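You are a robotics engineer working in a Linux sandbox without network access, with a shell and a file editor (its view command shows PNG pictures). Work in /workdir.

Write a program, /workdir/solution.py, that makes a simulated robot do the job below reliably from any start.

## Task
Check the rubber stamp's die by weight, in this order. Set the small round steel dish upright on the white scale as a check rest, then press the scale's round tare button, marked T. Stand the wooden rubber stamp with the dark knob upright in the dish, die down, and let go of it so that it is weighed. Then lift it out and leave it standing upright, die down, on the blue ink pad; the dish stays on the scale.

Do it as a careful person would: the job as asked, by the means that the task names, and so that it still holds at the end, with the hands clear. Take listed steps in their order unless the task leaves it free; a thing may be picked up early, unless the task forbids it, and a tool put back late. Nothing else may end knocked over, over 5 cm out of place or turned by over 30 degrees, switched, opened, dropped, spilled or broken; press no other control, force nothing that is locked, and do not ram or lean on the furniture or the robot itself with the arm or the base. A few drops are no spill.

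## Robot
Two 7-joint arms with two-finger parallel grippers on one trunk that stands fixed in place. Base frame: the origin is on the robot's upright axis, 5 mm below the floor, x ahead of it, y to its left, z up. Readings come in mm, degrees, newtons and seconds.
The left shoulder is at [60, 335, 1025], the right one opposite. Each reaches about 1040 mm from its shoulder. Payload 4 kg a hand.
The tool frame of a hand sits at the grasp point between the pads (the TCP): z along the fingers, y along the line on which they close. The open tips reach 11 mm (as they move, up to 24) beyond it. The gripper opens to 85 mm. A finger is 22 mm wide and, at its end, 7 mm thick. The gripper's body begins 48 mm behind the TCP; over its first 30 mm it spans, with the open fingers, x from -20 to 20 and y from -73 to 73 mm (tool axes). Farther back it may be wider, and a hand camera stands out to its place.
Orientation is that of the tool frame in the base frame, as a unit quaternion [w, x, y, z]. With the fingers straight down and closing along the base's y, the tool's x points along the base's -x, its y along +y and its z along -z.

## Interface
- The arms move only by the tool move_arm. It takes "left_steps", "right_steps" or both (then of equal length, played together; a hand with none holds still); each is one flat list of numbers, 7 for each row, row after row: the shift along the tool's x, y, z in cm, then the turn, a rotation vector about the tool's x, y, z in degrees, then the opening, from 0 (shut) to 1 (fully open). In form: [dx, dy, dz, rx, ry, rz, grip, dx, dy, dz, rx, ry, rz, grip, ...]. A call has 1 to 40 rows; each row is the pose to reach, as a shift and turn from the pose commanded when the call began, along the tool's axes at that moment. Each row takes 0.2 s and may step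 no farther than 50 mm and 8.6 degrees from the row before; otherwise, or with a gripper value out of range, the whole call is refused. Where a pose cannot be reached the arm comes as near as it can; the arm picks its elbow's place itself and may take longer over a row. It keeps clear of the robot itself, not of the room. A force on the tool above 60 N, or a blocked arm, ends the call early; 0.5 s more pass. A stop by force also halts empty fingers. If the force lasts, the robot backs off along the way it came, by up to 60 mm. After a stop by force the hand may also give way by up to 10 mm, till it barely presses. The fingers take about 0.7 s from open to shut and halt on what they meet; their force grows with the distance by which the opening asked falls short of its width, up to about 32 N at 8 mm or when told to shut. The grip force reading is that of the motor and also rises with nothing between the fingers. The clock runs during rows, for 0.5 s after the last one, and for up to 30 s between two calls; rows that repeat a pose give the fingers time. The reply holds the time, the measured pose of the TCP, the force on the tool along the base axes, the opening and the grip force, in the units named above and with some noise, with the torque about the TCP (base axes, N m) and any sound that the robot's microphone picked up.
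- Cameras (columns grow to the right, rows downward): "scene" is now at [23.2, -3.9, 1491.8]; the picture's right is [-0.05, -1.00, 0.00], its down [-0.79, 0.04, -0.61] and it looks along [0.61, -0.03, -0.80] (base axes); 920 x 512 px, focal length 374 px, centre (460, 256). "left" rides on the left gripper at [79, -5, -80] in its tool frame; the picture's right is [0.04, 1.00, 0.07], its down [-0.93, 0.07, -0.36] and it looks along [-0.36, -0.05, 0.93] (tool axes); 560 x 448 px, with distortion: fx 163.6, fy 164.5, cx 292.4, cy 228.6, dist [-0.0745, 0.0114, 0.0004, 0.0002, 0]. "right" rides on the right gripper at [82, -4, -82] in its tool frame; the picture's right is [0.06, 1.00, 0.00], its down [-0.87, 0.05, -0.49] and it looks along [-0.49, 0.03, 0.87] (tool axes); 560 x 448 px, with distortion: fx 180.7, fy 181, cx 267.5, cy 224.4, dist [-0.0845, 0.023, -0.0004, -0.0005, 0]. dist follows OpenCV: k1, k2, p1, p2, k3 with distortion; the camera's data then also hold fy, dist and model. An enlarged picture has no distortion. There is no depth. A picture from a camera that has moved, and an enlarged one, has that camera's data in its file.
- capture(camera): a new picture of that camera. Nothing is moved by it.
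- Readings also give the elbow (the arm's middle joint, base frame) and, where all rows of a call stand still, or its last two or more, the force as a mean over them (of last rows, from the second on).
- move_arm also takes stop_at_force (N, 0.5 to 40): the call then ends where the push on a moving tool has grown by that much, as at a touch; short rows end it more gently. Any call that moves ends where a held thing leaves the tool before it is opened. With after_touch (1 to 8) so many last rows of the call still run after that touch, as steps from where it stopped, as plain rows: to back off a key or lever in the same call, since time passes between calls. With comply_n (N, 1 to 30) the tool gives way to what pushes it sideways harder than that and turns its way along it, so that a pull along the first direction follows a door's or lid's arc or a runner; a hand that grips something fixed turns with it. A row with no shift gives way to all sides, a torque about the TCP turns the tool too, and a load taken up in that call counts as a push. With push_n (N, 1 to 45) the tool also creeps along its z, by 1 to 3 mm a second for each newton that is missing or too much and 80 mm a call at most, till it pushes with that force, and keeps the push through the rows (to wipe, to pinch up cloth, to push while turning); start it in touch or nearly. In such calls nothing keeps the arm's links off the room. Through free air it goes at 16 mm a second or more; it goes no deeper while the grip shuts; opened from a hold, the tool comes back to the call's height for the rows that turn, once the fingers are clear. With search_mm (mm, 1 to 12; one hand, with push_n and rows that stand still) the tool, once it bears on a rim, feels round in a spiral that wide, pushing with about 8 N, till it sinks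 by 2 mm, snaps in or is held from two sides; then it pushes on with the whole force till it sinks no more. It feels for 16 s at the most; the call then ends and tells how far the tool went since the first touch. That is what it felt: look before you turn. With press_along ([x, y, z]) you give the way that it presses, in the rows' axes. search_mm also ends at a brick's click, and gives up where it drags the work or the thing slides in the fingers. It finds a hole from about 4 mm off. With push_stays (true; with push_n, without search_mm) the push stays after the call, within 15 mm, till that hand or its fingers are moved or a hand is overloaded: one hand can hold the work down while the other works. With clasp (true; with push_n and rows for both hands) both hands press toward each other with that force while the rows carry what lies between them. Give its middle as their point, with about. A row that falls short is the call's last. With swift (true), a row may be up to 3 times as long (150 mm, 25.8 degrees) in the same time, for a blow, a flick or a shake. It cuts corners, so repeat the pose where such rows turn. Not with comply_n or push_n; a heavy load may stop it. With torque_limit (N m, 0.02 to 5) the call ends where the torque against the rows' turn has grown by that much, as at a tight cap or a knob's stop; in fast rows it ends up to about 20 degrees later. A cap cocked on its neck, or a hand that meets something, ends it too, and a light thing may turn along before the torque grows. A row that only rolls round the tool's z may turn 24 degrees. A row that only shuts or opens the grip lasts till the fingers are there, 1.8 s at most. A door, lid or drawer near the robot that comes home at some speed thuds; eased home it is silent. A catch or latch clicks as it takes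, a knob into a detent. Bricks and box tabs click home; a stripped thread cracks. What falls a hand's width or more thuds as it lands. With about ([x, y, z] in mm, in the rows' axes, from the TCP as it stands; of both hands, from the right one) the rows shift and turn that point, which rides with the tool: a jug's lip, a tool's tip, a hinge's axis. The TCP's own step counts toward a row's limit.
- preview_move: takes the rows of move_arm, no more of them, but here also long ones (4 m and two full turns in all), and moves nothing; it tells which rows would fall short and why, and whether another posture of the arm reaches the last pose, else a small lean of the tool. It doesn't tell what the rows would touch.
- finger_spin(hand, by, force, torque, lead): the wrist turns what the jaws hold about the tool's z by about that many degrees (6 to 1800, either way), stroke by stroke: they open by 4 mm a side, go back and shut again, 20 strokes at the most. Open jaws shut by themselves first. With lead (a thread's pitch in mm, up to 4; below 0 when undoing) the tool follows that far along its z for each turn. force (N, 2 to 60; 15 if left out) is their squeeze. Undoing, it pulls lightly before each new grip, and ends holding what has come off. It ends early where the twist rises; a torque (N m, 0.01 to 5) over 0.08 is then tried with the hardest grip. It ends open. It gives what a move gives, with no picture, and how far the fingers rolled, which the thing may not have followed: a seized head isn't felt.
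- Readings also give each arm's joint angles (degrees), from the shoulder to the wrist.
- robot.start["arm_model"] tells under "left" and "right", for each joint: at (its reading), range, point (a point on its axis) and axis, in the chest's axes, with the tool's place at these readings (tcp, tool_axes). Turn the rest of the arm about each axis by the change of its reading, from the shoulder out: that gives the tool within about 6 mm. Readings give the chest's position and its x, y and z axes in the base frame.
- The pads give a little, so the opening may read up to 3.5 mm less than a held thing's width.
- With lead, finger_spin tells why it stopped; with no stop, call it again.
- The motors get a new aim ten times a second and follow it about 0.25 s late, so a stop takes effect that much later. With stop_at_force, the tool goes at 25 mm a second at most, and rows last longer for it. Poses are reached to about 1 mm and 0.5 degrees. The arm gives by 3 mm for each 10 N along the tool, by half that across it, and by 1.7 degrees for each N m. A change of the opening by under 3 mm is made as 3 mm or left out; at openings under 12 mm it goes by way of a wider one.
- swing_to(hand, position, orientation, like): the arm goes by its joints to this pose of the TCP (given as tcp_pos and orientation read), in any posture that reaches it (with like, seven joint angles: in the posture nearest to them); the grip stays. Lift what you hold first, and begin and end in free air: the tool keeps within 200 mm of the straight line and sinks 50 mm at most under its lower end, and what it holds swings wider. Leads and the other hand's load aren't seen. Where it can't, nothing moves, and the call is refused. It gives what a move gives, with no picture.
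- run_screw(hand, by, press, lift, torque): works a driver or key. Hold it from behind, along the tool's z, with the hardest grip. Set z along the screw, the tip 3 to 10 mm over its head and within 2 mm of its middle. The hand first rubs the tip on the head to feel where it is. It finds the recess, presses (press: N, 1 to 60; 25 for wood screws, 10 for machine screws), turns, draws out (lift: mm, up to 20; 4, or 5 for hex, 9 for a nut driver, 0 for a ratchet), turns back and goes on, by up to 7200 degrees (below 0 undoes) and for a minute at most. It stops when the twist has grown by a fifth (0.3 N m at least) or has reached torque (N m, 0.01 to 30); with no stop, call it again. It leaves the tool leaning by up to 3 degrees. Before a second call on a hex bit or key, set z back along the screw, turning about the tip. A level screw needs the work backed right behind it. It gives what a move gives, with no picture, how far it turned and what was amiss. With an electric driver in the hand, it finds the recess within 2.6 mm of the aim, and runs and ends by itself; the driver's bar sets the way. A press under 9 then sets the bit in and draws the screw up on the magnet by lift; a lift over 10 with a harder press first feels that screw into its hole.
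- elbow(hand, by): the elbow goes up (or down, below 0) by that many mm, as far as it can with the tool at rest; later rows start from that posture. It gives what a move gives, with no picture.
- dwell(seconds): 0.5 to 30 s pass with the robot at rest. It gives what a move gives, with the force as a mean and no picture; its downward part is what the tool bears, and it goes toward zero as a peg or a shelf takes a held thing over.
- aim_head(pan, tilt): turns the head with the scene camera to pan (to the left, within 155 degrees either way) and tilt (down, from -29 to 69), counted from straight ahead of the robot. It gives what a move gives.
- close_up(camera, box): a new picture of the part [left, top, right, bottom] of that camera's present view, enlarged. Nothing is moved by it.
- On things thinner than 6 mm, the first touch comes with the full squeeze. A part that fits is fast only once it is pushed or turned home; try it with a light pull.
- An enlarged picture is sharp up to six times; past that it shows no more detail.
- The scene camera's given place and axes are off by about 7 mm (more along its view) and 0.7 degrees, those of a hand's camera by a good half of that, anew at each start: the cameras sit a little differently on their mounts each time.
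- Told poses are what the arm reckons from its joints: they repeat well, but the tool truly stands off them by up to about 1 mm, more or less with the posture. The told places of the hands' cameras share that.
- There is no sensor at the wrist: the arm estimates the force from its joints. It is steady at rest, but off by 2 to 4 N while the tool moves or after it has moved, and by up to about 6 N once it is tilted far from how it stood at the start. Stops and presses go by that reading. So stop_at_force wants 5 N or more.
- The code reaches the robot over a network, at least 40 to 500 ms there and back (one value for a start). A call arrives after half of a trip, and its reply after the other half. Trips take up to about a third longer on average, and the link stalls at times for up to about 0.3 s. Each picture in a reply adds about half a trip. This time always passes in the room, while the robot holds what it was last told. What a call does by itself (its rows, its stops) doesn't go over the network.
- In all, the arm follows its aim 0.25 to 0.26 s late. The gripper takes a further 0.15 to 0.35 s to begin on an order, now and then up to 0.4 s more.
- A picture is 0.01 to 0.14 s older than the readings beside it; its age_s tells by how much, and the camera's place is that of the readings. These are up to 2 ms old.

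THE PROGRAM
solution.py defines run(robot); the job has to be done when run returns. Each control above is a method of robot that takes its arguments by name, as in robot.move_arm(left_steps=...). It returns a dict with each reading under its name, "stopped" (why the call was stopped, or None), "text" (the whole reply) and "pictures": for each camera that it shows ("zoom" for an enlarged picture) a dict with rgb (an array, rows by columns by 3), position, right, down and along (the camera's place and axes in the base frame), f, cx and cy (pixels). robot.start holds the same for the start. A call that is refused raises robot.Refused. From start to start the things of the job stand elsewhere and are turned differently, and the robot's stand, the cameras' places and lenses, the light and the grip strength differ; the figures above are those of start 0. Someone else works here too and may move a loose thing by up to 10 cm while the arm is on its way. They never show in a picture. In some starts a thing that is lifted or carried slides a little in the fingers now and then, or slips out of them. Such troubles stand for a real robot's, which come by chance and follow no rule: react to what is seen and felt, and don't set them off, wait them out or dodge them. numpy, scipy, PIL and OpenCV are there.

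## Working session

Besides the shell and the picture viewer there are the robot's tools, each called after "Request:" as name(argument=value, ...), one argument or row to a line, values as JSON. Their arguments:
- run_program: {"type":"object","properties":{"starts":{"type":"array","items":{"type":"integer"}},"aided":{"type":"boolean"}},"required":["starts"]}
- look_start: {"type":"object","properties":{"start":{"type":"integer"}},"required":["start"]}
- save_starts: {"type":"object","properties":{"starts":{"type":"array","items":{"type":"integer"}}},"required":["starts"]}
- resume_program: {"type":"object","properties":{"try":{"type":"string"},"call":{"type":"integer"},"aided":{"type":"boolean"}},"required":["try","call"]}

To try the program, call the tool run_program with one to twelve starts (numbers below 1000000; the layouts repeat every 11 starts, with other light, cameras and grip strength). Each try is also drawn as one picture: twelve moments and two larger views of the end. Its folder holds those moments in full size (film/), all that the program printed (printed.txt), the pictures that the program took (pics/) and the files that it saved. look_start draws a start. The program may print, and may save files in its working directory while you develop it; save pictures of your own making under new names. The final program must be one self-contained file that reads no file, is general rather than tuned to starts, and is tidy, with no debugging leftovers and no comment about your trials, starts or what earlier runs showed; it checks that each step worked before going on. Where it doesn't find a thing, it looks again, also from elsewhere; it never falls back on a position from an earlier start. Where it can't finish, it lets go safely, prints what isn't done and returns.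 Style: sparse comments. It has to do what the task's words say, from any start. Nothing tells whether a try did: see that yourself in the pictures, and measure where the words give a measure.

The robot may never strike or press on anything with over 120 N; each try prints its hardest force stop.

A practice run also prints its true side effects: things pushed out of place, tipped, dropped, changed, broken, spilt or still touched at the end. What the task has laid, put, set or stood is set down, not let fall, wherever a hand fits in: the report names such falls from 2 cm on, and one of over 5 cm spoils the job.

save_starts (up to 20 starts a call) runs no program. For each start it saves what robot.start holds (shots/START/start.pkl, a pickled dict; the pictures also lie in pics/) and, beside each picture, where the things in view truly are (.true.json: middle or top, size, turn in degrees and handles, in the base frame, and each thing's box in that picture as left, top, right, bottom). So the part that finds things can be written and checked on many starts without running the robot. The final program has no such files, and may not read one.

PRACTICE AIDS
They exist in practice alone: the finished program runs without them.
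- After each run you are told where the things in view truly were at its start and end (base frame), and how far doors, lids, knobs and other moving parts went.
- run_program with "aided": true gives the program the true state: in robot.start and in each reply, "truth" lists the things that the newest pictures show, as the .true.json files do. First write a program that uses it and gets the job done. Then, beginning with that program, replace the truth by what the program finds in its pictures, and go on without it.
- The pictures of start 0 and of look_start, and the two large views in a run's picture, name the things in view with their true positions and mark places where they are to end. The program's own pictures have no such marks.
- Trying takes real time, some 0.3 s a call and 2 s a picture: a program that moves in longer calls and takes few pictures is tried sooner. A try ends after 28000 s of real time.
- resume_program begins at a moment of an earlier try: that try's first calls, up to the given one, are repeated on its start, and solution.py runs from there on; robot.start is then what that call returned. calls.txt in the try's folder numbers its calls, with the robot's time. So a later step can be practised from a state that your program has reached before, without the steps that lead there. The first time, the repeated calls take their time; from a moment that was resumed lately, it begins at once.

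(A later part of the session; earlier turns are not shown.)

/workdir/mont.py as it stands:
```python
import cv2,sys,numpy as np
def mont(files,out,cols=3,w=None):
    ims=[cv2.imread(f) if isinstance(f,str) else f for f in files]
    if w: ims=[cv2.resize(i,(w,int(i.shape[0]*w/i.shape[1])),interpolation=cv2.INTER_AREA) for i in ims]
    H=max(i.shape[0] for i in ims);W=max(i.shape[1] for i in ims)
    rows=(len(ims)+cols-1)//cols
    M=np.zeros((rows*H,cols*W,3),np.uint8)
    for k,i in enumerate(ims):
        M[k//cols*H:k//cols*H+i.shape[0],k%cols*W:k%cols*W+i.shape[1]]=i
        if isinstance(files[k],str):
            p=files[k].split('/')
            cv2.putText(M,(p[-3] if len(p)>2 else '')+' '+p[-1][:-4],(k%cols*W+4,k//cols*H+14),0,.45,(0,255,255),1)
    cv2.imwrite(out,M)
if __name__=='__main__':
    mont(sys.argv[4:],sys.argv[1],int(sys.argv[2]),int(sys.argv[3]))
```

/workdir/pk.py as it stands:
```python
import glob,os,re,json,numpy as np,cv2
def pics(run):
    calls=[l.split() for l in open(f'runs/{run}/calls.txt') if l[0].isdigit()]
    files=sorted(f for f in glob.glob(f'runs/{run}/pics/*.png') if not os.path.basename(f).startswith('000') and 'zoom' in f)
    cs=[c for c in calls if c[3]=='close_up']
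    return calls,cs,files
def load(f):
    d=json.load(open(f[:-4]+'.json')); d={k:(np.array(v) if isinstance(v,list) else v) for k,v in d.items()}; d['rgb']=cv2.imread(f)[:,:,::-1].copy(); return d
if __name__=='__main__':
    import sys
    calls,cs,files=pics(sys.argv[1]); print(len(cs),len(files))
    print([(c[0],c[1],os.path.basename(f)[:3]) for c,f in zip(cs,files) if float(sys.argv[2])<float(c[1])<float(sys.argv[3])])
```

View /workdir/v/a.png

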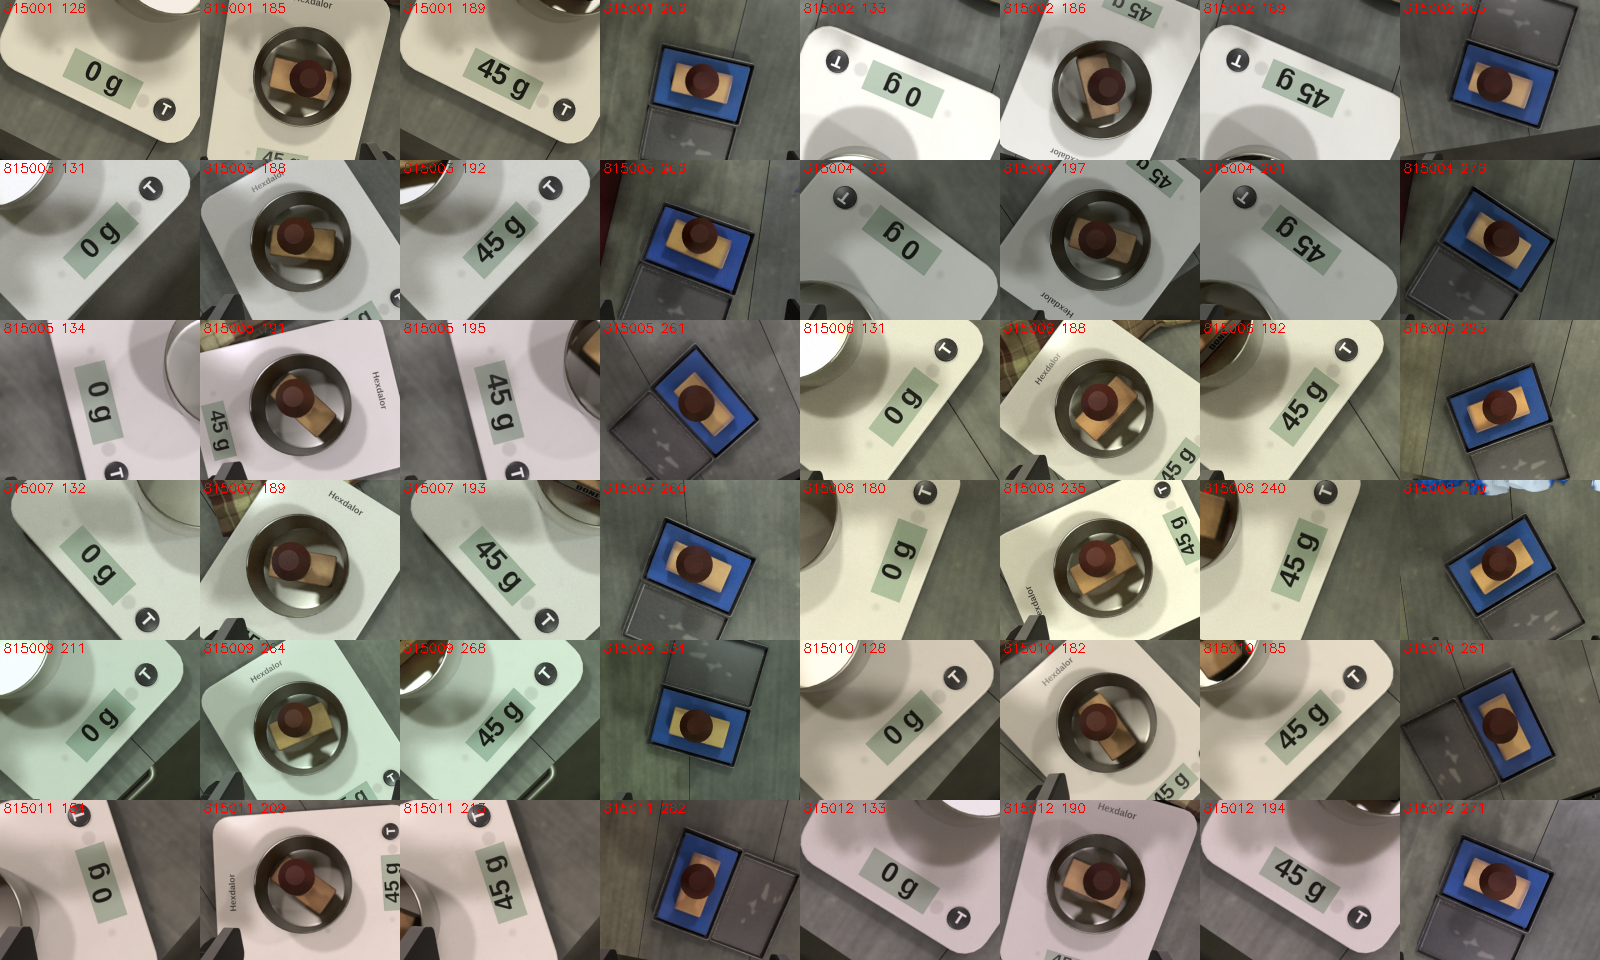

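```bash
cd /workdir && cat ver.py; cat cl.py; cat runs/026_start815009/printed.txt; ls runs/026_start815009 runs/026_start815009/pics; cut -c1-220 runs/026_start815009/calls.txt
```

```text
# per try: last display picture before the stamp is fetched, picture of the stamp in the dish, display picture after the dwell, last picture
import sys
from pk import *
from mont import mont
ims=[]
for run in sorted(glob.glob('runs/'+sys.argv[1])):
    run=run[5:]; calls,cs,files=pics(run); assert len(cs)==len(files)
    dw=[int(c[0]) for c in calls if c[3]=='dwell'][-1]
    def disp(f):
        d=load(f); im=d['rgb'].astype(float); h,w=im.shape[:2]; c=im[h//2-25:h//2+25,w//2-25:w//2+25].reshape(-1,3); m=np.percentile(c,75,0); W=np.percentile(im.reshape(-1,3),80,0)
        m=m/W; return d['f']>450 and m[1]>1.06*m[0] and m[1]>1.04*m[2] and m[1]>.55
    before=[f for c,f in zip(cs,files) if int(c[0])<dw]; after=[f for c,f in zip(cs,files) if int(c[0])>dw]
    z=[f for f in before if disp(f)]
    for f in (z[-1] if z else before[0],before[-1],after[0],[f for f in after][-9]):
        im=cv2.resize(cv2.imread(f),(200,160),interpolation=cv2.INTER_AREA); cv2.putText(im,run[9:]+' '+f[-12:-9],(3,12),0,.42,(0,0,255),1); ims.append(im)
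mont(ims,'v/a.png',8)
import sys
from pk import *
calls,cs,files=pics(sys.argv[1]); F={c[0]:os.path.basename(f)[:3] for c,f in zip(cs,files)}; print(len(cs),len(files))
o=[];last=0
for c in calls:
    t=float(c[1])
    if float(sys.argv[2])<t<float(sys.argv[3]):
        o.append(f'[{c[0]}@{t:.0f}:p{F.get(c[0])}]' if c[3]=='close_up' else ('m' if c[3]=='move_arm' else c[3].upper()))
print(' '.join(o).replace('m m','mm').replace('m m','mm'))
Setback: something is in the way of the right hand
Setback: the dish has left its place on the scale
Done.
runs/026_start815009:
calls.txt
film
film.png
pics
printed.txt
solution.py

runs/026_start815009/pics:
000_left.json
000_left.png
000_right.json
000_right.png
000_scene.json
000_scene.png
006_scene.json
006_scene.png
007_zoom.json
007_zoom.png
008_zoom.json
008_zoom.png
009_zoom.json
009_zoom.png
012_zoom.json
012_zoom.png
013_zoom.json
013_zoom.png
014_zoom.json
014_zoom.png
016_zoom.json
016_zoom.png
017_zoom.json
017_zoom.png
018_zoom.json
018_zoom.png
022_zoom.json
022_zoom.png
023_zoom.json
023_zoom.png
024_zoom.json
024_zoom.png
027_zoom.json
027_zoom.png
028_zoom.json
028_zoom.png
033_zoom.json
033_zoom.png
047_zoom.json
047_zoom.png
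049_zoom.json
049_zoom.png
051_zoom.json
051_zoom.png
054_zoom.json
054_zoom.png
056_zoom.json
056_zoom.png
058_zoom.json
058_zoom.png
059_zoom.json
059_zoom.png
071_zoom.json
071_zoom.png
072_zoom.json
072_zoom.png
074_zoom.json
074_zoom.png
075_zoom.json
075_zoom.png
078_zoom.json
078_zoom.png
079_zoom.json
079_zoom.png
082_zoom.json
082_zoom.png
083_zoom.json
083_zoom.png
085_zoom.json
085_zoom.png
086_zoom.json
086_zoom.png
089_zoom.json
089_zoom.png
090_zoom.json
090_zoom.png
094_zoom.json
094_zoom.png
101_zoom.json
101_zoom.png
102_zoom.json
102_zoom.png
105_zoom.json
105_zoom.png
106_zoom.json
106_zoom.png
108_zoom.json
108_zoom.png
110_zoom.json
110_zoom.png
111_zoom.json
111_zoom.png
114_zoom.json
114_zoom.png
115_zoom.json
115_zoom.png
117_zoom.json
117_zoom.png
118_zoom.json
118_zoom.png
121_zoom.json
121_zoom.png
122_zoom.json
122_zoom.png
124_zoom.json
124_zoom.png
125_zoom.json
125_zoom.png
128_zoom.json
128_zoom.png
129_zoom.json
129_zoom.png
133_zoom.json
133_zoom.png
138_zoom.json
138_zoom.png
140_zoom.json
140_zoom.png
143_zoom.json
143_zoom.png
144_zoom.json
144_zoom.png
154_zoom.json
154_zoom.png
155_zoom.json
155_zoom.png
158_zoom.json
158_zoom.png
159_zoom.json
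159_zoom.png
161_zoom.json
161_zoom.png
162_zoom.json
162_zoom.png
164_zoom.json
164_zoom.png
165_zoom.json
165_zoom.png
167_zoom.json
167_zoom.png
168_zoom.json
168_zoom.png
171_zoom.json
171_zoom.png
172_zoom.json
172_zoom.png
175_zoom.json
175_zoom.png
185_zoom.json
185_zoom.png
188_zoom.json
188_zoom.png
189_zoom.json
189_zoom.png
190_zoom.json
190_zoom.png
192_zoom.json
192_zoom.png
193_zoom.json
193_zoom.png
194_zoom.json
194_zoom.png
197_zoom.json
197_zoom.png
198_zoom.json
198_zoom.png
199_zoom.json
199_zoom.png
201_zoom.json
201_zoom.png
202_zoom.json
202_zoom.png
204_zoom.json
204_zoom.png
205_zoom.json
205_zoom.png
207_zoom.json
207_zoom.png
208_zoom.json
208_zoom.png
211_zoom.json
211_zoom.png
213_zoom.json
213_zoom.png
214_zoom.json
214_zoom.png
216_zoom.json
216_zoom.png
217_zoom.json
217_zoom.png
220_zoom.json
220_zoom.png
221_zoom.json
221_zoom.png
223_zoom.json
223_zoom.png
224_zoom.json
224_zoom.png
229_zoom.json
229_zoom.png
238_zoom.json
238_zoom.png
240_zoom.json
240_zoom.png
243_zoom.json
243_zoom.png
245_zoom.json
245_zoom.png
247_zoom.json
247_zoom.png
249_zoom.json
249_zoom.png
250_zoom.json
250_zoom.png
260_zoom.json
260_zoom.png
261_zoom.json
261_zoom.png
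263_zoom.json
263_zoom.png
264_zoom.json
264_zoom.png
268_zoom.json
268_zoom.png
270_zoom.json
270_zoom.png
271_zoom.json
271_zoom.png
273_zoom.json
273_zoom.png
274_zoom.json
274_zoom.png
276_zoom.json
276_zoom.png
277_zoom.json
277_zoom.png
279_zoom.json
279_zoom.png
280_zoom.json
280_zoom.png
283_zoom.json
283_zoom.png
284_zoom.json
284_zoom.png
286_zoom.json
286_zoom.png
287_zoom.json
287_zoom.png
291_zoom.json
291_zoom.png
298_zoom.json
298_zoom.png
300_zoom.json
300_zoom.png
302_zoom.json
302_zoom.png
304_zoom.json
304_zoom.png
310_zoom.json
310_zoom.png
312_zoom.json
312_zoom.png
315_zoom.json
315_zoom.png
317_zoom.json
317_zoom.png
319_zoom.json
319_zoom.png
320_zoom.json
320_zoom.png
329_zoom.json
329_zoom.png
330_zoom.json
330_zoom.png
333_zoom.json
333_zoom.png
334_zoom.json
334_zoom.png
336_zoom.json
336_zoom.png
337_zoom.json
337_zoom.png
339_zoom.json
339_zoom.png
340_zoom.json
340_zoom.png
342_zoom.json
342_zoom.png
343_zoom.json
343_zoom.png
345_zoom.json
345_zoom.png
346_zoom.json
346_zoom.png
1 7.6 s swing_to
2 15.0 s swing_to
3 16.1 s aim_head
4 16.3 s capture
5 16.6 s close_up
6 16.8 s close_up
7 17.1 s close_up
8 21.9 s move_arm
9 22.1 s close_up
10 22.7 s close_up
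11 23.2 s close_up
12 24.9 s move_arm
13 25.1 s close_up
14 26.1 s close_up
15 26.7 s close_up
16 38.1 s move_arm
17 40.8 s move_arm
18 40.9 s close_up
19 42.2 s close_up
20 43.4 s close_up
21 45.2 s move_arm
22 45.4 s close_up
23 46.6 s close_up
24 48.6 s move_arm
25 50.1 s move_arm
26 53.2 s move_arm
27 53.3 s close_up
28 56.2 s move_arm
29 57.9 s move_arm
30 59.1 s move_arm
31 60.0 s move_arm
32 61.3 s move_arm
33 62.5 s move_arm
34 63.8 s move_arm
35 65.0 s move_arm
36 66.3 s move_arm
37 67.5 s move_arm
38 67.7 s close_up
39 69.2 s move_arm
40 69.4 s close_up
41 71.0 s move_arm
42 71.2 s close_up
43 72.7 s move_arm
44 72.8 s close_up
45 74.3 s move_arm
46 74.5 s close_up
47 75.7 s move_arm
48 75.8 s close_up
49 76.2 s close_up
50 77.3 s move_arm
51 78.6 s move_arm
52 82.5 s move_arm
53 84.5 s move_arm
54 86.0 s move_arm
55 87.7 s move_arm
56 89.3 s move_arm
57 90.9 s move_arm
58 91.1 s close_up
59 93.3 s close_up
60 95.0 s move_arm
61 95.2 s close_up
62 96.9 s close_up
63 99.7 s move_arm
64 99.8 s close_up
65 100.2 s close_up
66 102.5 s move_arm
67 102.7 s close_up
68 103.1 s close_up
69 105.0 s move_arm
70 105.2 s close_up
71 107.4 s close_up
72 109.2 s move_arm
73 109.3 s close_up
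74 111.0 s close_up
75 112.9 s move_arm
76 115.4 s move_arm
77 115.5 s close_up
78 118.2 s move_arm
79 120.7 s move_arm
80 122.2 s move_arm
81 124.2 s move_arm
82 125.9 s move_arm
83 126.1 s close_up
84 126.6 s close_up
85 129.0 s move_arm
86 129.2 s close_up
87 129.6 s close_up
88 131.5 s move_arm
89 131.7 s close_up
90 135.4 s move_arm
91 135.6 s close_up
92 138.1 s close_up
93 140.4 s move_arm
94 140.6 s close_up
95 142.1 s close_up
96 144.2 s move_arm
97 144.4 s close_up
98 144.9 s close_up
99 147.3 s move_arm
100 147.5 s close_up
101 148.0 s close_up
102 150.5 s move_arm
103 150.6 s close_up
104 153.2 s close_up
105 155.6 s move_arm
106 155.7 s close_up
107 157.6 s close_up
108 159.6 s move_arm
109 161.1 s move_arm
110 163.6 s move_arm
111 163.8 s close_up
112 166.6 s move_arm
113 168.2 s move_arm
114 169.5 s move_arm
115 169.6 s close_up
116 171.2 s move_arm
117 171.3 s close_up
118 172.9 s move_arm
119 173.1 s close_up
120 173.5 s close_up
121 174.8 s move_arm
122 176.1 s move_arm
123 181.0 s move_arm
124 183.0 s move_arm
125 184.4 s move_arm
126 186.1 s move_arm
127 187.6 s move_arm
128 189.2 s move_arm
129 189.4 s close_up
130 191.9 s close_up
131 193.6 s move_arm
132 193.8 s close_up
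133 195.6 s close_up
134 197.9 s move_arm
135 198.0 s close_up
136 198.4 s close_up
137 200.7 s move_arm
138 200.9 s close_up
139 201.4 s close_up
140 203.4 s move_arm
141 203.6 s close_up
142 206.3 s close_up
143 208.2 s move_arm
144 208.4 s close_up
145 210.3 s close_up
146 212.6 s move_arm
147 215.2 s move_arm
148 215.4 s close_up
149 217.4 s move_arm
150 220.0 s move_arm
151 224.8 s move_arm
152 226.2 s move_arm
153 227.5 s move_arm
154 228.8 s move_arm
155 230.6 s move_arm
156 230.8 s close_up
157 233.8 s swing_to
158 236.4 s move_arm
159 236.6 s close_up
160 237.2 s close_up
161 237.6 s close_up
162 239.2 s move_arm
163 239.4 s close_up
164 240.4 s close_up
165 240.7 s close_up
166 243.9 s move_arm
167 244.0 s close_up
168 245.4 s close_up
169 245.9 s close_up
170 247.3 s move_arm
171 247.5 s close_up
172 247.9 s close_up
173 249.9 s move_arm
174 250.1 s close_up
175 252.5 s close_up
176 254.5 s move_arm
177 254.7 s close_up
178 257.2 s close_up
179 260.1 s move_arm
180 260.3 s close_up
181 262.0 s move_arm
182 262.2 s close_up
183 264.6 s close_up
184 266.3 s move_arm
185 266.5 s close_up
186 268.9 s close_up
187 275.8 s move_arm
188 275.9 s close_up
189 277.4 s close_up
190 280.7 s move_arm
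191 280.9 s close_up
192 282.2 s close_up
193 287.1 s move_arm
194 289.1 s move_arm
195 291.2 s move_arm
196 291.4 s close_up
197 294.7 s move_arm
198 296.2 s move_arm
199 297.4 s move_arm
200 298.3 s move_arm
201 299.6 s move_arm
202 300.8 s move_arm
203 302.1 s move_arm
204 303.3 s move_arm
205 303.5 s close_up
206 305.6 s move_arm
207 305.8 s close_up
208 307.9 s move_arm
209 308.1 s close_up
210 310.2 s move_arm
211 310.4 s close_up
212 312.6 s move_arm
213 312.7 s close_up
214 314.6 s move_arm
215 314.7 s close_up
216 315.2 s close_up
217 317.1 s move_arm
218 320.2 s move_arm
219 324.3 s move_arm
220 326.4 s move_arm
221 327.6 s move_arm
222 328.9 s move_arm
223 330.3 s move_arm
224 331.8 s move_arm
225 331.9 s close_up
226 333.5 s close_up
227 336.0 s move_arm
228 336.1 s close_up
229 337.7 s close_up
230 346.0 s dwell
231 348.0 s move_arm
232 348.2 s close_up
233 351.4 s move_arm
234 351.5 s close_up
235 351.8 s close_up
236 353.2 s move_arm
237 353.4 s close_up
238 353.7 s close_up
239 356.6 s move_arm
240 356.8 s close_up
241 359.2 s close_up
242 361.1 s move_arm
243 361.2 s close_up
244 363.5 s close_up
245 365.7 s move_arm
246 365.9 s close_up
247 367.2 s close_up
248 369.4 s move_arm
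249 369.6 s close_up
250 371.0 s close_up
251 378.6 s move_arm
252 380.1 s move_arm
253 381.4 s move_arm
254 381.5 s close_up
255 384.7 s move_arm
256 386.4 s move_arm
257 387.6 s move_arm
258 388.9 s move_arm
259 389.7 s move_arm
260 389.9 s close_up
261 391.8 s move_arm
262 392.0 s close_up
263 393.9 s move_arm
264 394.1 s close_up
265 396.0 s move_arm
266 396.2 s close_up
267 398.1 s move_arm
268 399.4 s move_arm
269 400.6 s move_arm
270 401.9 s move_arm
271 403.3 s move_arm
272 403.4 s close_up
273 405.4 s move_arm
274 405.6 s close_up
275 407.5 s move_arm
276 407.7 s close_up
277 409.7 s move_arm
278 409.8 s close_up
279 411.8 s move_arm
280 412.0 s close_up
281 412.3 s close_up
282 413.9 s move_arm
283 414.9 s move_arm
284 418.9 s move_arm
285 420.7 s move_arm
286 422.0 s move_arm
287 423.4 s move_arm
288 424.9 s move_arm
289 426.4 s move_arm
290 426.5 s close_up
291 427.5 s close_up
292 429.6 s move_arm
293 429.8 s close_up
294 430.9 s close_up
295 437.1 s move_arm
296 437.3 s close_up
297 437.8 s close_up
298 439.2 s move_arm
299 439.4 s close_up
300 439.8 s close_up
301 441.9 s move_arm
302 442.0 s close_up
303 444.3 s close_up
304 446.1 s move_arm
305 446.2 s close_up
306 448.4 s close_up
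307 452.2 s swing_to
```

```bash
cd /workdir && python cl.py 026_start815009 60 200; P=runs/026_start815009/pics; python mont.py v/a.png 5 320 $P/033_zoom.png $P/047_zoom.png $P/056_zoom.png $P/058_zoom.png $P/059_zoom.png $P/071_zoom.png $P/072_zoom.png $P/074_zoom.png $P/075_zoom.png $P/078_zoom.png $P/085_zoom.png $P/086_zoom.png $P/090_zoom.png $P/094_zoom.png $P/101_zoom.png $P/102_zoom.png $P/108_zoom.png $P/111_zoom.png $P/133_zoom.png $P/155_zoom.png; cat src/b_job.py
```

```text
143 143
mmmmmm [38@68:p047] m [40@69:p049] m [42@71:p051] m [44@73:p054] m [46@74:p056] m [48@76:p058] [49@76:p059] mmmmmmmm [58@91:p071] [59@93:p072] m [61@95:p074] [62@97:p075] m [64@100:p078] [65@100:p079] m [67@103:p082] [68@103:p083] m [70@105:p085] [71@107:p086] m [73@109:p089] [74@111:p090] mm [77@116:p094] mmmmm [83@126:p101] [84@127:p102] m [86@129:p105] [87@130:p106] m [89@132:p108] m [91@136:p110] [92@138:p111] m [94@141:p114] [95@142:p115] m [97@144:p117] [98@145:p118] m [100@148:p121] [101@148:p122] m [103@151:p124] [104@153:p125] m [106@156:p128] [107@158:p129] mmm [111@164:p133] mmm [115@170:p138] m [117@171:p140] m [119@173:p143] [120@174:p144] mmmmmmmm [129@189:p154] [130@192:p155] m [132@194:p158] [133@196:p159] m [135@198:p161] [136@198:p162]


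# Moving

def close_up(robot, camera, wide, point, radius):
    """An enlarged picture of what lies round a point of the camera's wide view."""
    size = np.array(wide.clear.shape[::-1])
    half = np.minimum(radius * wide.pixels_per_mm(point) * size / size[1], size / 2)
    middle = np.clip(wide.project(point), half, size - half)
    return robot.close_up(camera=camera, box=np.r_[middle - half, middle + half].tolist())["pictures"]["zoom"]


class Arm:
    upper_arm, forearm = 421, 314
    wrist = np.array([0, 0, -309.5])
    fingertip = np.array([-9, 0, 24])

    def __init__(self, robot, side, places, lane):
        self.robot, self.side, self.places, self.lane = robot, side, places, lane
        sign = 1 if side == "left" else -1
        self.shoulder = np.array([60.0, 335 * sign, 1025])
        self.rest = Pose(np.array([270.0, 300 * sign, 930]), attitude(-10 * sign, 10))
        self.read(robot.start)
        self.first_tool, self.first_view = self.tool, View(robot.start["pictures"][side])
        self.finger_sightings, self.camera_shift = [], np.zeros(3)
        self.grip = 1.0
        self.held = self.way_back = None
        self.parked = False

    def read(self, reply):
        w, x, y, z = reply[f"{self.side}_orientation"]
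        self.tool = Pose(np.array(reply[f"{self.side}_tcp_pos"], float), Rotation.from_quat([x, y, z, w]).as_matrix())
        self.opening, self.elbow = reply[f"{self.side}_opening"], reply[f"{self.side}_elbow"]
        roll, bend = reply[f"{self.side}_joint angles"][4:6]
        self.flipped = abs(roll) > 80 or bend < -10

    def can_move(self, start, end):
        return all(np.linalg.norm(tool.world(self.wrist) - self.shoulder) < 728 for tool in path(start, end, 30))

    def strain(self, tool):
        """How awkward a tool pose is for this arm; infinite where it is out of reach."""
        reach = tool.world(self.wrist) - self.shoulder
        stretch = np.linalg.norm(reach)
        twist = tool.yaw - bearing(tool.at - self.shoulder)
        lean = np.degrees(np.arctan2(tool.turn[2, 0], -tool.turn[2, 2]))
        if not 270 < stretch < 722 or abs(twist) > 130 or abs(tool.yaw) > 165 or abs(lean) > 72:
            return np.inf
        # A wrist that straightens out may flip the whole arm, so it is best kept bent.
        at_wrist = np.arccos((stretch ** 2 + self.forearm ** 2 - self.upper_arm ** 2) / (2 * stretch * self.forearm))
        dip = np.arctan2(-tool.turn[2, 2], tool.turn[:2, 2] @ unit(reach[:2]))
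        bend = np.degrees(dip - at_wrist + np.arcsin(reach[2] / stretch))
        return (twist / 60) ** 2 + ((lean - 30) / 35) ** 2 + ramp(stretch, 660, 722) ** 2 + 2 * ramp(bend, 28, 0) ** 2

    def play(self, poses, **options):
        """Run through the poses in one call; returns why it stopped, if it did."""
        rows = [[*self.tool.local(pose.at) / 10,
                 *Rotation.from_matrix(self.tool.turn.T @ pose.turn).as_rotvec(degrees=True), self.grip]
                for pose in poses]
        before, width, thing, self.parked = self.tool, self.opening, self.held, False
        reply = self.robot.move_arm(**{f"{self.side}_steps": np.ravel(rows).tolist()}, **options)
        self.read(reply)
        if thing:
            self.places[thing] = self.places[thing].carried(before, self.tool)
            if self.opening < thing.widths[0] / 2 or "left the tool" in str(reply["stopped"]):
                self.release()
                raise Setback(f"the {thing.name} slipped out of the fingers")
            if self.opening < width - 2:
                self.way_back = None
                raise Setback(f"the {thing.name} is sliding out of the fingers")
        return reply["stopped"]

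    def follow(self, poses):
        """A load goes in short hops, so that it is not dragged far if it slides down in the fingers."""
        rows = HOP_ROWS if self.held else 40
        for first in range(0, len(poses), rows):
            part = poses[first:first + rows]
            stopped = self.play(part)
            self.tuck_elbow()
            if stopped or not self.tool.is_near(part[-1], 15):
                raise Setback(stopped or f"the {self.side} arm falls short")

    def tuck_elbow(self):
        if not min(self.lane) - 50 < self.elbow[1] < max(self.lane) + 50:
            self.read(self.robot.elbow(hand=self.side, by=60))

    def move(self, goal, step=30):
        self.follow(path(self.tool, goal, step)[1:])

    def feel(self, goal, force, step):
        """Go toward the goal until something pushes back with that force; tells whether it did."""
        step = max(step, np.linalg.norm(goal.at - self.tool.at) / 39)
        return bool(self.play(path(self.tool, goal, step)[1:], stop_at_force=force))

    def lower(self, goal):
        if self.feel(goal, 9, step=5) or not self.tool.is_near(goal, 6):
            raise Setback(f"something is in the way of the {self.side} hand")

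    def touch_down(self, tool):
        """Lower the load to about that tool pose; tells whether something bears it."""
        if self.tool.at[2] > tool.at[2] + 20:
            self.feel(tool.shifted(14 * UP), 7, step=4)
        # The force reading is noisy, so a touch counts only once a firmer push gets no farther.
        for force in (5, 6, 8, 10):
            before = self.tool.at[2]
            if not self.feel(tool.shifted(-25 * UP), force, step=1):
                return False
            if force > 5 and before - self.tool.at[2] < 2:
                break
        return True

    def rise(self, z, step=20):
        if self.tool.at[2] < z - 5:
            self.move(self.tool.at_height(z), step)

    def set_opening(self, opening):
        if self.grip != opening / FULL_OPENING:
            self.grip = opening / FULL_OPENING
            self.play([self.tool])

    def release(self):
        thing, self.held = self.held, None
        self.set_opening(thing.gape)

    def park(self):
        """Fold back before the chest with the elbow up, clear of the bench."""
        if not self.parked:
            x, y, z, w = Rotation.from_matrix(self.rest.turn).as_quat().tolist()
            self.read(self.robot.swing_to(hand=self.side, position=self.rest.at.tolist(),
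                                          orientation=[w, x, y, z], like=[10, 0, 0, 120, 0, 50, 0]))
            self.parked = True

    def picture(self, point, radius):
        return close_up(self.robot, self.side, self.first_view, self.first_tool.world(self.tool.local(point)), radius)

    def calibrate(self):
        if len(self.finger_sightings) < 3:
            view = View(self.picture(self.tool.at, 65))
            self.finger_sightings.append((view, *finger_edges(self.tool, self.opening)))
            self.camera_shift = camera_error(self.finger_sightings)

    def look(self, point, radius, past_load=True):
        hulls = [self.tool.world(hull) for hull in finger_hulls(self.opening)]
        if self.held and past_load:
            hulls += self.held.hulls(self.places[self.held])
        return View(self.picture(point, radius), self.camera_shift, hulls)

    def look_at_load(self):
        return self.look(self.held.middle(self.places[self.held]), self.held.extent + 20, past_load=False)


# The job

@dataclass
class Plan:
    cost: float = np.inf
    arm: Arm = None
    grasp: Pose = None
    goal: Pose = None


class Job:
    def __init__(self, robot):
        self.robot = robot
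        self.bench = USUAL_BENCH_HEIGHT
        self.overview = []
        self.places = {}
        self.first_places = {}
        self.lane = [-350, 350]  # Values of y that are known to be free of walls.
        self.arms = [Arm(robot, side, self.places, self.lane) for side in ("left", "right")]
        self.set_on = {}
        self.failed_grasps = []
        self.setbacks = 0
        self.done = 0
        self.steps = [("set the dish on the scale", self.place_dish),
                      ("tare the scale", self.tare),
                      ("weigh the stamp in the dish", self.weigh),
                      ("stand the stamp on the ink pad", self.ink)]

    def work(self):
        while self.done < len(self.steps) and self.setbacks < MAX_SETBACKS:
            with self.attempt():
                self.steps[self.done][1]()
                self.done += 1
            for arm in self.arms:
                self.put_back(arm)

    def withdraw(self):
        for arm in self.arms:
            self.put_back(arm)
            with self.attempt():
                self.park(arm)

    @contextmanager
    def attempt(self):
        try:
            yield
        except (Setback, self.robot.Refused) as trouble:
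            print(f"Setback: {trouble}")
            self.setbacks += 1

    # Steps

    def place_dish(self):
        self.clear_scale()
        self.put(DISH, SCALE)

    def tare(self):
        for force in (10, 18, 28, 40):
            self.require_dish(SCALE.leeway)
            felt = self.press_button(force)
            if zero := self.shows_zero():
                return
        if zero is False or not felt:
            raise Setback("the display does not show zero")
        print("The tare button was pressed firmly, but the display cannot be read.")

    def weigh(self):
        if PAD not in self.places:
            self.inspect(PAD)
        self.clear_scale()
        self.require_dish(SCALE.room)
        if self.shows_zero() is False:
            self.done = 1
            raise Setback("the display no longer shows zero")
        self.put(STAMP, DISH)
        self.robot.dwell(seconds=2)
        if self.shows_zero():
            raise Setback("the scale does not register the stamp")

    def ink(self):
        self.put(STAMP, PAD)
        if not self.dish_is_on_scale(SCALE.room):
            self.put(DISH, SCALE)

    def put(self, thing, base):
        for involved in dict.fromkeys((base, DISH, thing)):
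            self.inspect(involved)
        if self.set_on.get(thing) is base and self.stands_on(thing, base):
            return
        if thing is STAMP and self.places[STAMP].tilt > 20:
            self.set_stamp_aside()
            raise Setback("the stamp had toppled")
        self.transfer(thing, self.goals(thing, base), base)
        if not self.stands_on(thing, base):
            raise Setback(f"the {thing.name} does not stand properly on the {base.name}")

    def clear_scale(self):
        """Take the stamp away if an earlier attempt left it on the scale or in the dish."""
        if STAMP in self.places:
            self.inspect(STAMP)
            block = self.places[STAMP].world(STAMP.block)
            if any(thing.covers(self.places[thing], block, 0).any() for thing in (SCALE, DISH)):
                self.set_stamp_aside()

    def dish_is_on_scale(self, leeway):
        self.inspect(SCALE)
        self.inspect(DISH)
        return self.stands_on(DISH, SCALE, leeway)

    def require_dish(self, leeway):
        if not self.dish_is_on_scale(leeway):
            self.done = 0
            raise Setback("the dish has left its place on the scale")

    def stands_on(self, thing, base, leeway=None):
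        pose, seat = self.places[thing], self.places[base].world(base.seat)
        return pose.tilt < 7 and apart(pose.at, seat) < (leeway or base.leeway) and abs(pose.at[2] - seat[2]) < 10

    def set_stamp_aside(self):
        """Stand the stamp on the bench or, if no hand can right it as it lies, lay it so that one can."""
        pose, spot = self.places[STAMP], self.free_spot()
        goals = [(Pose(spot, rotation(yaw * UP), pose.size), 0) for yaw in YAWS]
        if not self.plan(STAMP, pose, goals).arm:
            flat = rotation(max(100 - pose.tilt, 0) * unit(np.cross(UP, pose.turn[:, 2]))) @ pose.turn
            laid = [STAMP.laid(replace(pose, turn=rotation(yaw * UP) @ flat), spot) for yaw in YAWS[::2]]
            goals = [(turned, self.plan(STAMP, turned, goals).cost) for turned in laid]
        self.transfer(STAMP, goals)

    # Finding things

    def survey(self, pan=0, tilt=47):
        for arm in self.arms:
            self.park(arm)
        self.robot.aim_head(pan=pan, tilt=tilt)
        wide = View(self.robot.capture(camera="scene")["pictures"]["scene"])
        spots = box([700], (-380, 0, 380), [self.bench]) @ rotation(pan / 2 * UP).T
        self.overview = [View(close_up(self.robot, "scene", wide, spot, 230)) for spot in spots]

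    def whereabouts(self, thing):
        """Rough spots at which to look for the thing, the likeliest first."""
        z = self.bench + thing.height
        if thing in self.places:
            yield np.append(thing.middle(self.places[thing])[:2], z)
            self.overview = []
        for pan in (0, 25, -25):
            if pan or not self.overview:
                self.survey(pan)
            for pose in best_of(filter(None, (thing.find(view, z) for view in self.overview)), 2):
                yield thing.middle(pose)
        yield from box((600, 780), range(-400, 401, 200), [z])

    def inspect(self, thing):
        for spot in self.whereabouts(thing):
            pose = self.measure(thing, spot)
            if pose and thing is SCALE:
                self.bench = pose.at[2] - SCALE.height
            if pose and -10 < pose.at[2] - self.bench < 60:
                self.places[thing] = thing.settled(pose, self.bench)
                self.first_places.setdefault(thing, pose)
                return
        raise Setback(f"the {thing.name} is not to be seen")

    def measure(self, thing, spot):
        """The thing's pose from two hand camera views that agree, or None if it is not near the spot."""
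        arm, earlier = self.arm_for(spot), None
        for aside, back in ((105, 30), (15, 30), (100, 65), (10, 65), (95, 0)):
            self.hover(arm, spot, aside, back + thing.extent / 2)
            pose = thing.find(arm.look(spot, thing.extent + 120), self.bench + thing.height + 8)
            if pose and apart(thing.middle(pose), spot) < 200:
                spot = thing.middle(pose)
                self.lane.append(spot[1])
                view = arm.look(spot, thing.extent + 25)
                sighting = view, thing.fit([view], pose, (1, 1, 0), thing.swivel, 0.01)
                if earlier and apart(earlier[0].eye, view.eye) > 60:
                    views, poses = zip(earlier, sighting)
                    if pose := thing.triangulate(views, poses):
                        if thing is STAMP and STAMP in self.first_places:
                            # Reflections in the dish blur the stamp's outline, so it keeps its first size.
                            pose = STAMP.resized(views, pose, self.first_places[STAMP].size)
                        return pose.levelled(thing.mark)
                earlier = sighting
            elif aside < 50 and not earlier:
                break
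        return None

    def confirm(self, arm, thing, pose):
        """The thing's pose as seen from where the hand is now, if it has not been moved."""
        seen = thing.fit([arm.look(thing.middle(pose), thing.extent + 25)], pose, (2, 2, 0))
        if seen.score < 0.9 * thing.good or apart(seen.at, pose.at) > 8:
            raise Setback(f"the {thing.name} is no longer where it was")
        return seen

    def shows_zero(self):
        scale = self.places[SCALE]
        display = scale.world(SCALE.display)
        arm = self.arm_for(display)
        for aside, back in ((0, 55), (80, 55), (-80, 55), (0, 130), (80, 130)):
            self.hover(arm, display, aside, back)
            if (zero := SCALE.shows_zero(arm.look(display, 60), scale)) is not None:
                return zero
        return None

    # Choosing poses

    def tops(self, points, margin, ignoring=None):
        """The height of the bench, or of the things on it, under each point."""
        tops = np.full(len(points), self.bench)
        for thing in (SCALE, PAD, DISH):
            if thing is not ignoring and thing in self.places:
                pose = self.places[thing]
                tops = np.maximum(tops, thing.covers(pose, points, margin) * pose.world(thing.mark)[2])
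        return tops

    def free_spot(self):
        """Bare bench within easy reach, between where the stamp first stood and the scale or the pad."""
        first, scale, pad = (self.first_places[thing].at_height(self.bench).at for thing in (STAMP, SCALE, PAD))

        def drawbacks(spot):
            crowding = (self.tops(spot + circle(35), 20) > self.bench).mean() + ramp(apart(spot, pad), 160, 60)
            stretch = ramp(min(apart(spot, arm.shoulder) for arm in self.arms), 600, 800)
            return 3 * crowding + stretch + ramp(spot[0], 640, 440)

        return min([*np.linspace(first, scale, 12), *np.linspace(first, pad, 12)], key=drawbacks)

    def effort(self, arm, tool, outline, ignoring=None):
        strain, points = arm.strain(tool), tool.world(outline)
        if strain == np.inf or np.any(points[:, 2] < self.tops(points, 2, ignoring)):
            return np.inf
        right, left = min(self.lane), max(self.lane)
        return strain + (max(points[:, 1].max() - left - 70, right - 70 - points[:, 1].min(), 0) / 20) ** 2

    def aloft(self, tool):
        return tool.at_height(self.bench + TRAVEL_HEIGHT)

    def arm_for(self, point):
        return min(self.arms, key=lambda arm: apart(point, arm.shoulder) + 110 * arm.parked)

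    def easiest(self, arm, tools, opening):
        outline = hand_outline(opening)
        tool = min(tools, key=lambda tool: self.effort(arm, tool, outline))
        if self.effort(arm, tool, outline) == np.inf:
            raise Setback(f"a place is out of the {arm.side} arm's reach")
        return tool

    def distrust(self, grasp):
        return 2 * sum(grasp.is_near(failed, 15) for failed in self.failed_grasps)

    def plan(self, thing, pose, goals):
        """The easiest way to take the thing from its pose to one of the (pose, cost) goals."""
        outline = np.r_[hand_outline(thing.gape), hand_outline(np.mean(thing.widths))]
        grasps = [(grasp, cost + self.distrust(grasp)) for grasp, cost in thing.grasps(pose)]
        options = [(cost + 0.6 * arm.parked + self.effort(arm, grasp, outline, thing), arm, grasp)
                   for grasp, cost in grasps for arm in self.arms]
        best = Plan()
        for cost, arm, grasp in sorted(options, key=lambda option: option[0]):
            if cost >= best.cost:
                break
            for goal, extra in goals:
                end = grasp.carried(pose, goal)
                total = cost + extra + self.effort(arm, end, outline, thing)
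                if total < best.cost and arm.can_move(self.aloft(grasp), self.aloft(end)):
                    best = Plan(total, arm, grasp, goal)
        return best

    def goals(self, thing, base):
        """Upright poses on the base with their costs; the stamp is best turned along the pad."""
        seat, size = self.places[base].world(base.seat), self.places[thing].size
        along = self.places[PAD].yaw if thing is STAMP else 0
        slack = {SCALE: np.inf, DISH: 90, PAD: 7}[base]
        return [(Pose(seat, rotation((along + yaw) * UP), size), (wrap(yaw, 180) / slack) ** 2)
                for yaw in range(0, 360, 10) if abs(wrap(yaw, 180)) < 3 * slack]

    # Acting

    def park(self, arm):
        if not arm.parked:
            arm.rise(self.bench + TRAVEL_HEIGHT)
            arm.park()

    def fly(self, arm, tool):
        """Bring the empty hand to travelling height over a pose, with the other one out of the way."""
        for other in self.arms:
            if other is not arm or arm.flipped or not arm.can_move(self.aloft(arm.tool), self.aloft(tool)):
                self.park(other)
        arm.rise(self.bench + TRAVEL_HEIGHT)
        arm.move(self.aloft(tool))

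    def hover(self, arm, point, aside, back):
        """Hold the hand camera over the point, set back from it and aside toward the middle."""
        at = np.array([point[0] - back, point[1] - np.copysign(1, point[1]) * aside, self.bench + TRAVEL_HEIGHT])
        at[:2] = arm.shoulder[:2] + unit((at - arm.shoulder)[:2]) * np.clip(apart(at, arm.shoulder), 380, 880)
        tool = self.easiest(arm, [Pose(at, attitude(*angles)) for angles in product(YAWS, range(0, 41, 10))], 0)
        self.fly(arm, tool)
        arm.set_opening(FULL_OPENING)
        arm.calibrate()

    def press_button(self, force):
        scale = self.places[SCALE]
        button = replace(scale, at=scale.world(SCALE.button))
        arm = self.arm_for(button.at)
        tool = self.easiest(arm, [Pose(button.at, attitude(*angles)).pinned(arm.fingertip, button.at)
                                  for angles in product(YAWS, (20, 42))], 0)
        self.fly(arm, tool)
        arm.set_opening(FULL_OPENING)
        arm.calibrate()
        arm.lower(tool.shifted(60 * UP))
        tool = tool.carried(button, self.confirm(arm, BUTTON, button))
        arm.set_opening(0)
        arm.lower(tool.shifted(10 * UP))
        felt = arm.feel(tool.shifted(-(8 + 0.4 * force) * UP), force, step=1)
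        arm.rise(tool.at[2] + 60)
        return felt

    def transfer(self, thing, goals, base=None):
        pose = self.places[thing]
        plan = self.plan(thing, pose, goals)
        arm, goal = plan.arm, plan.goal
        if arm is None:
            raise Setback(f"no hand can take the {thing.name} as it lies")
        self.pick(arm, thing, plan.grasp)
        self.carry(arm, plan.grasp.carried(pose, goal))
        if base:
            goal = goal.carried(self.places[base], self.confirm(arm, base, self.places[base]))
        self.set_down(arm, self.aim(arm, goal))
        self.set_on[thing] = base
        self.inspect(thing)

    def pick(self, arm, thing, grasp):
        self.failed_grasps.append(grasp)
        self.fly(arm, grasp)
        arm.set_opening(thing.gape)
        arm.calibrate()
        arm.lower(grasp.shifted(45 * UP))
        pose = self.confirm(arm, thing, self.places[thing])
        arm.lower(grasp.carried(self.places[thing], pose))
        self.set_on.pop(thing, None)
        arm.set_opening(0)
        if not thing.widths[0] < arm.opening < thing.widths[1]:
            arm.set_opening(thing.gape)
            raise Setback(f"the fingers missed the {thing.name}")
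        self.failed_grasps.clear()
        self.places[thing], arm.held, arm.way_back = pose, thing, arm.tool
        if thing is STAMP and 8 < apart(pose.at, self.places[DISH].at) < DISH.radius:
            # Draw the block away from the wall, where it could wedge and lift the dish.
            arm.move(arm.tool.shifted(self.places[DISH].at - pose.at).at_height(arm.tool.at[2] + 8), step=6)

    def carry(self, arm, tool):
        """Bring the load over the tool pose, low but clear of everything on its way."""
        load = arm.tool.local(np.vstack(arm.held.hulls(self.places[arm.held])))
        poses, heights, crossing = path(arm.tool, tool, 12), [], []
        for pose in poses:
            points = pose.world(load)
            tops = self.tops(points, 25, arm.held)
            crossing.append(tops.max() > self.bench)
            heights.append(pose.at[2] + (np.maximum(tops, self.bench + 8) - points[:, 2]).max() + LOAD_CLEARANCE)
        rows = np.arange(len(poses))
        heights = (heights - 10 * abs(rows[:, None] - rows)).max(1)
        arm.rise(heights[0], step=8)
        for first in rows[::HOP_ROWS]:
            hop = slice(first, first + HOP_ROWS)
            if any(crossing[hop]) and (sag := self.track_sag(arm)):
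                heights += sag
                arm.rise(arm.tool.at[2] + sag, step=8)
            arm.follow([pose.at_height(z) for pose, z in zip(poses[hop], heights[hop])])

    def track_sag(self, arm):
        """Note and return how far the load is seen to have slid down in the fingers."""
        thing, held, view = arm.held, self.places[arm.held], arm.look_at_load()
        seen, = best_of(thing.fit([view], held.shifted(-drop * UP), (1, 1, 2), thing.swivel, rounds=10)
                        for drop in (0, 8, 16))
        sag = thing.middle(held)[2] - thing.middle(seen)[2]
        if seen.score < thing.good + 0.1 or sag < 6:
            return 0
        self.places[thing] = held.shifted(-sag * UP)
        return sag

    def aim(self, arm, goal):
        """The tool pose that stands the load at the goal, however it has slid in the fingers."""
        thing, held, view = arm.held, self.places[arm.held], arm.look_at_load()
        seen = thing.fit([view], held, (1, 1, 0), (3, 3, thing.swivel[2]))
        return arm.tool.carried(seen.levelled((0, 0, 0)) if seen.score > thing.good else held, goal)

    def set_down(self, arm, tool):
        arm.move(tool.at_height(arm.tool.at[2]), step=10)
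        if not arm.touch_down(tool):
            raise Setback(f"nothing bears the {arm.held.name}")
        if arm.tool.at[2] > tool.at[2] + 27:
            raise Setback(f"something is in the way of the {arm.held.name}")
        arm.release()

    def put_back(self, arm):
        """Set a load down where it was taken or, failing that, where it is."""
        if arm.held and arm.way_back:
            with self.attempt():
                self.carry(arm, arm.way_back)
        if arm.held:
            with self.attempt():
                arm.touch_down(arm.tool.shifted((self.bench - arm.held.lowest(self.places[arm.held])) * UP))
                arm.release()


def run(robot):
    job = Job(robot)
    try:
        job.work()
    finally:
        job.withdraw()
        undone = [name for name, _ in job.steps[job.done:]]
        print("Not done: " + "; ".join(undone) if undone else "Done.")
```

View /workdir/v/a.png

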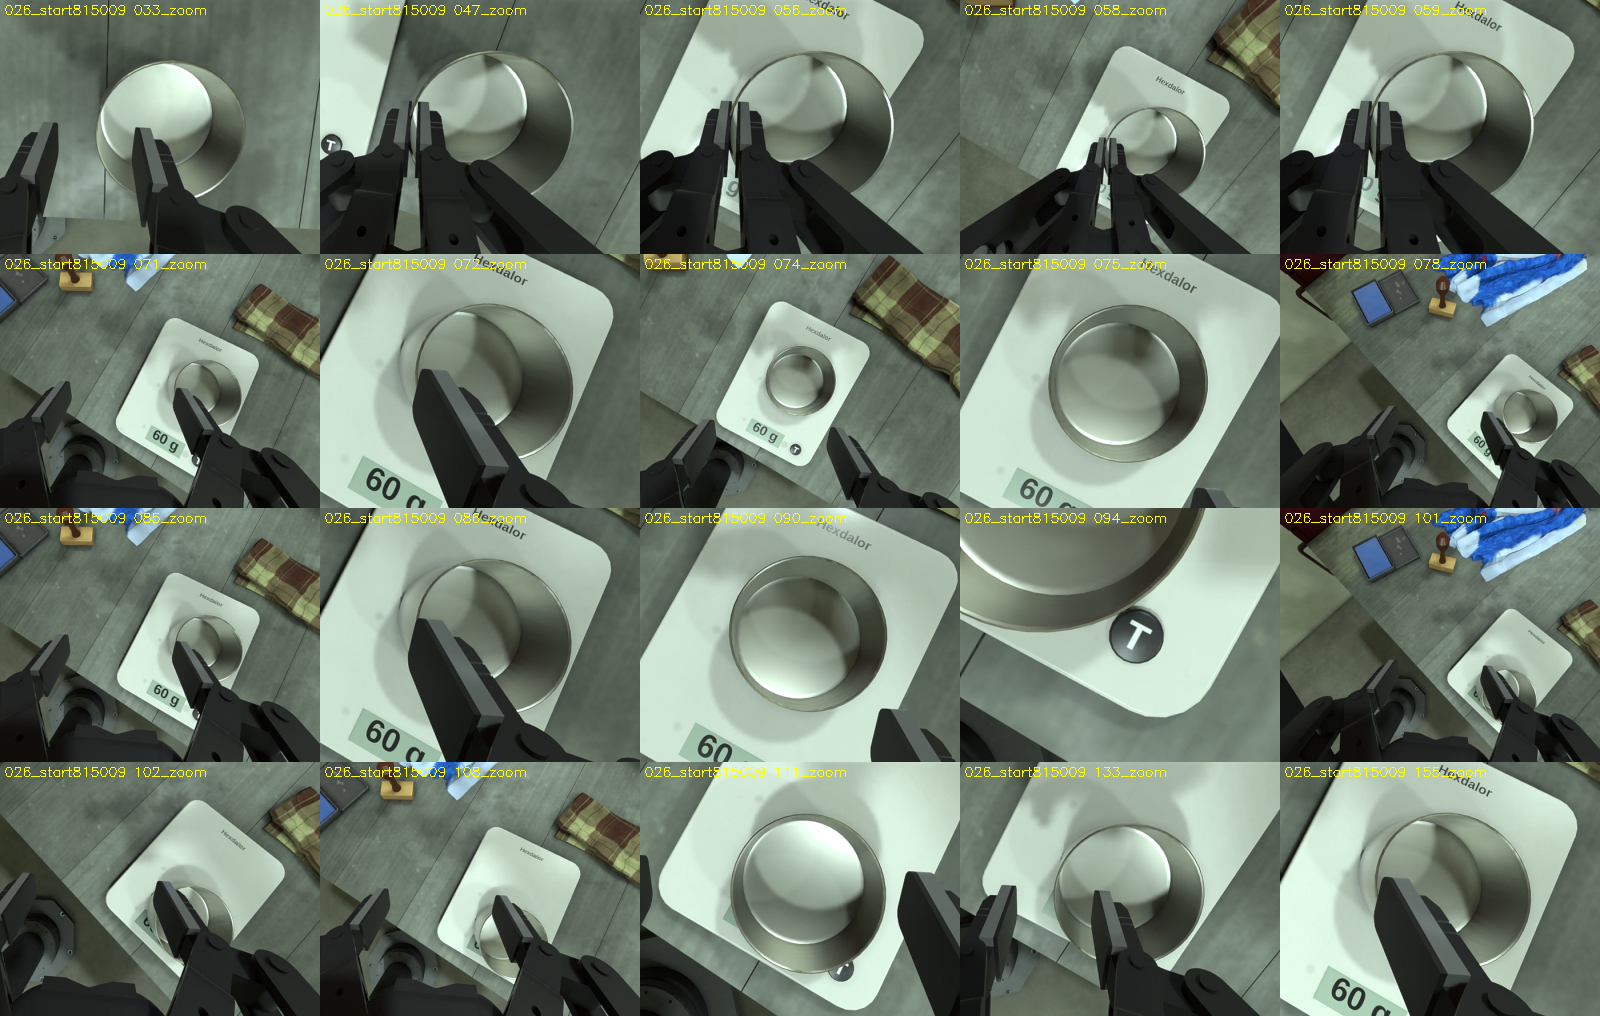

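```bash
cd /workdir && cmp solution.py runs/026_start815012/solution.py && cmp solution.py runs/025_start470001/solution.py && echo same; python -m py_compile solution.py && echo compiles; grep -nE "truth|open\(|pickle|imwrite|imread|\.save|^import|^from|print\(" solution.py; for r in runs/025_* runs/026_*; do echo "$(basename $r): $(tr '\n' '|' < $r/printed.txt)"; done
```

```text
same
compiles
5:from contextlib import contextmanager
6:from dataclasses import dataclass, field, replace
7:from functools import cached_property
8:from itertools import product
10:import cv2
11:import numpy as np
12:from scipy import ndimage
13:from scipy.spatial.transform import Rotation
785:            print(f"Setback: {trouble}")
802:        print("The tare button was pressed firmly, but the display cannot be read.")
1146:        print("Not done: " + "; ".join(undone) if undone else "Done.")
025_start470001: Done.|
025_start470002: Done.|
025_start470003: Done.|
025_start470004: Done.|
025_start470005: Done.|
025_start470006: Done.|
025_start470007: Done.|
025_start470008: Done.|
025_start470009: Setback: the dish slipped out of the fingers|Setback: the stamp slipped out of the fingers|Done.|
025_start470010: Setback: the dish is no longer where it was|Done.|
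025_start470011: Setback: the dish is no longer where it was|Done.|
025_start470012: Done.|
026_start815001: Done.|
026_start815002: Done.|
026_start815003: Done.|
026_start815004: Done.|
026_start815005: Done.|
026_start815006: Setback: the stamp slipped out of the fingers|Done.|
026_start815007: Done.|
026_start815008: Setback: the dish is no longer where it was|Setback: the dish is sliding out of the fingers|Done.|
026_start815009: Setback: something is in the way of the right hand|Setback: the dish has left its place on the scale|Done.|
026_start815010: Done.|
026_start815011: Setback: the dish is no longer where it was|Done.|
026_start815012: Done.|
```

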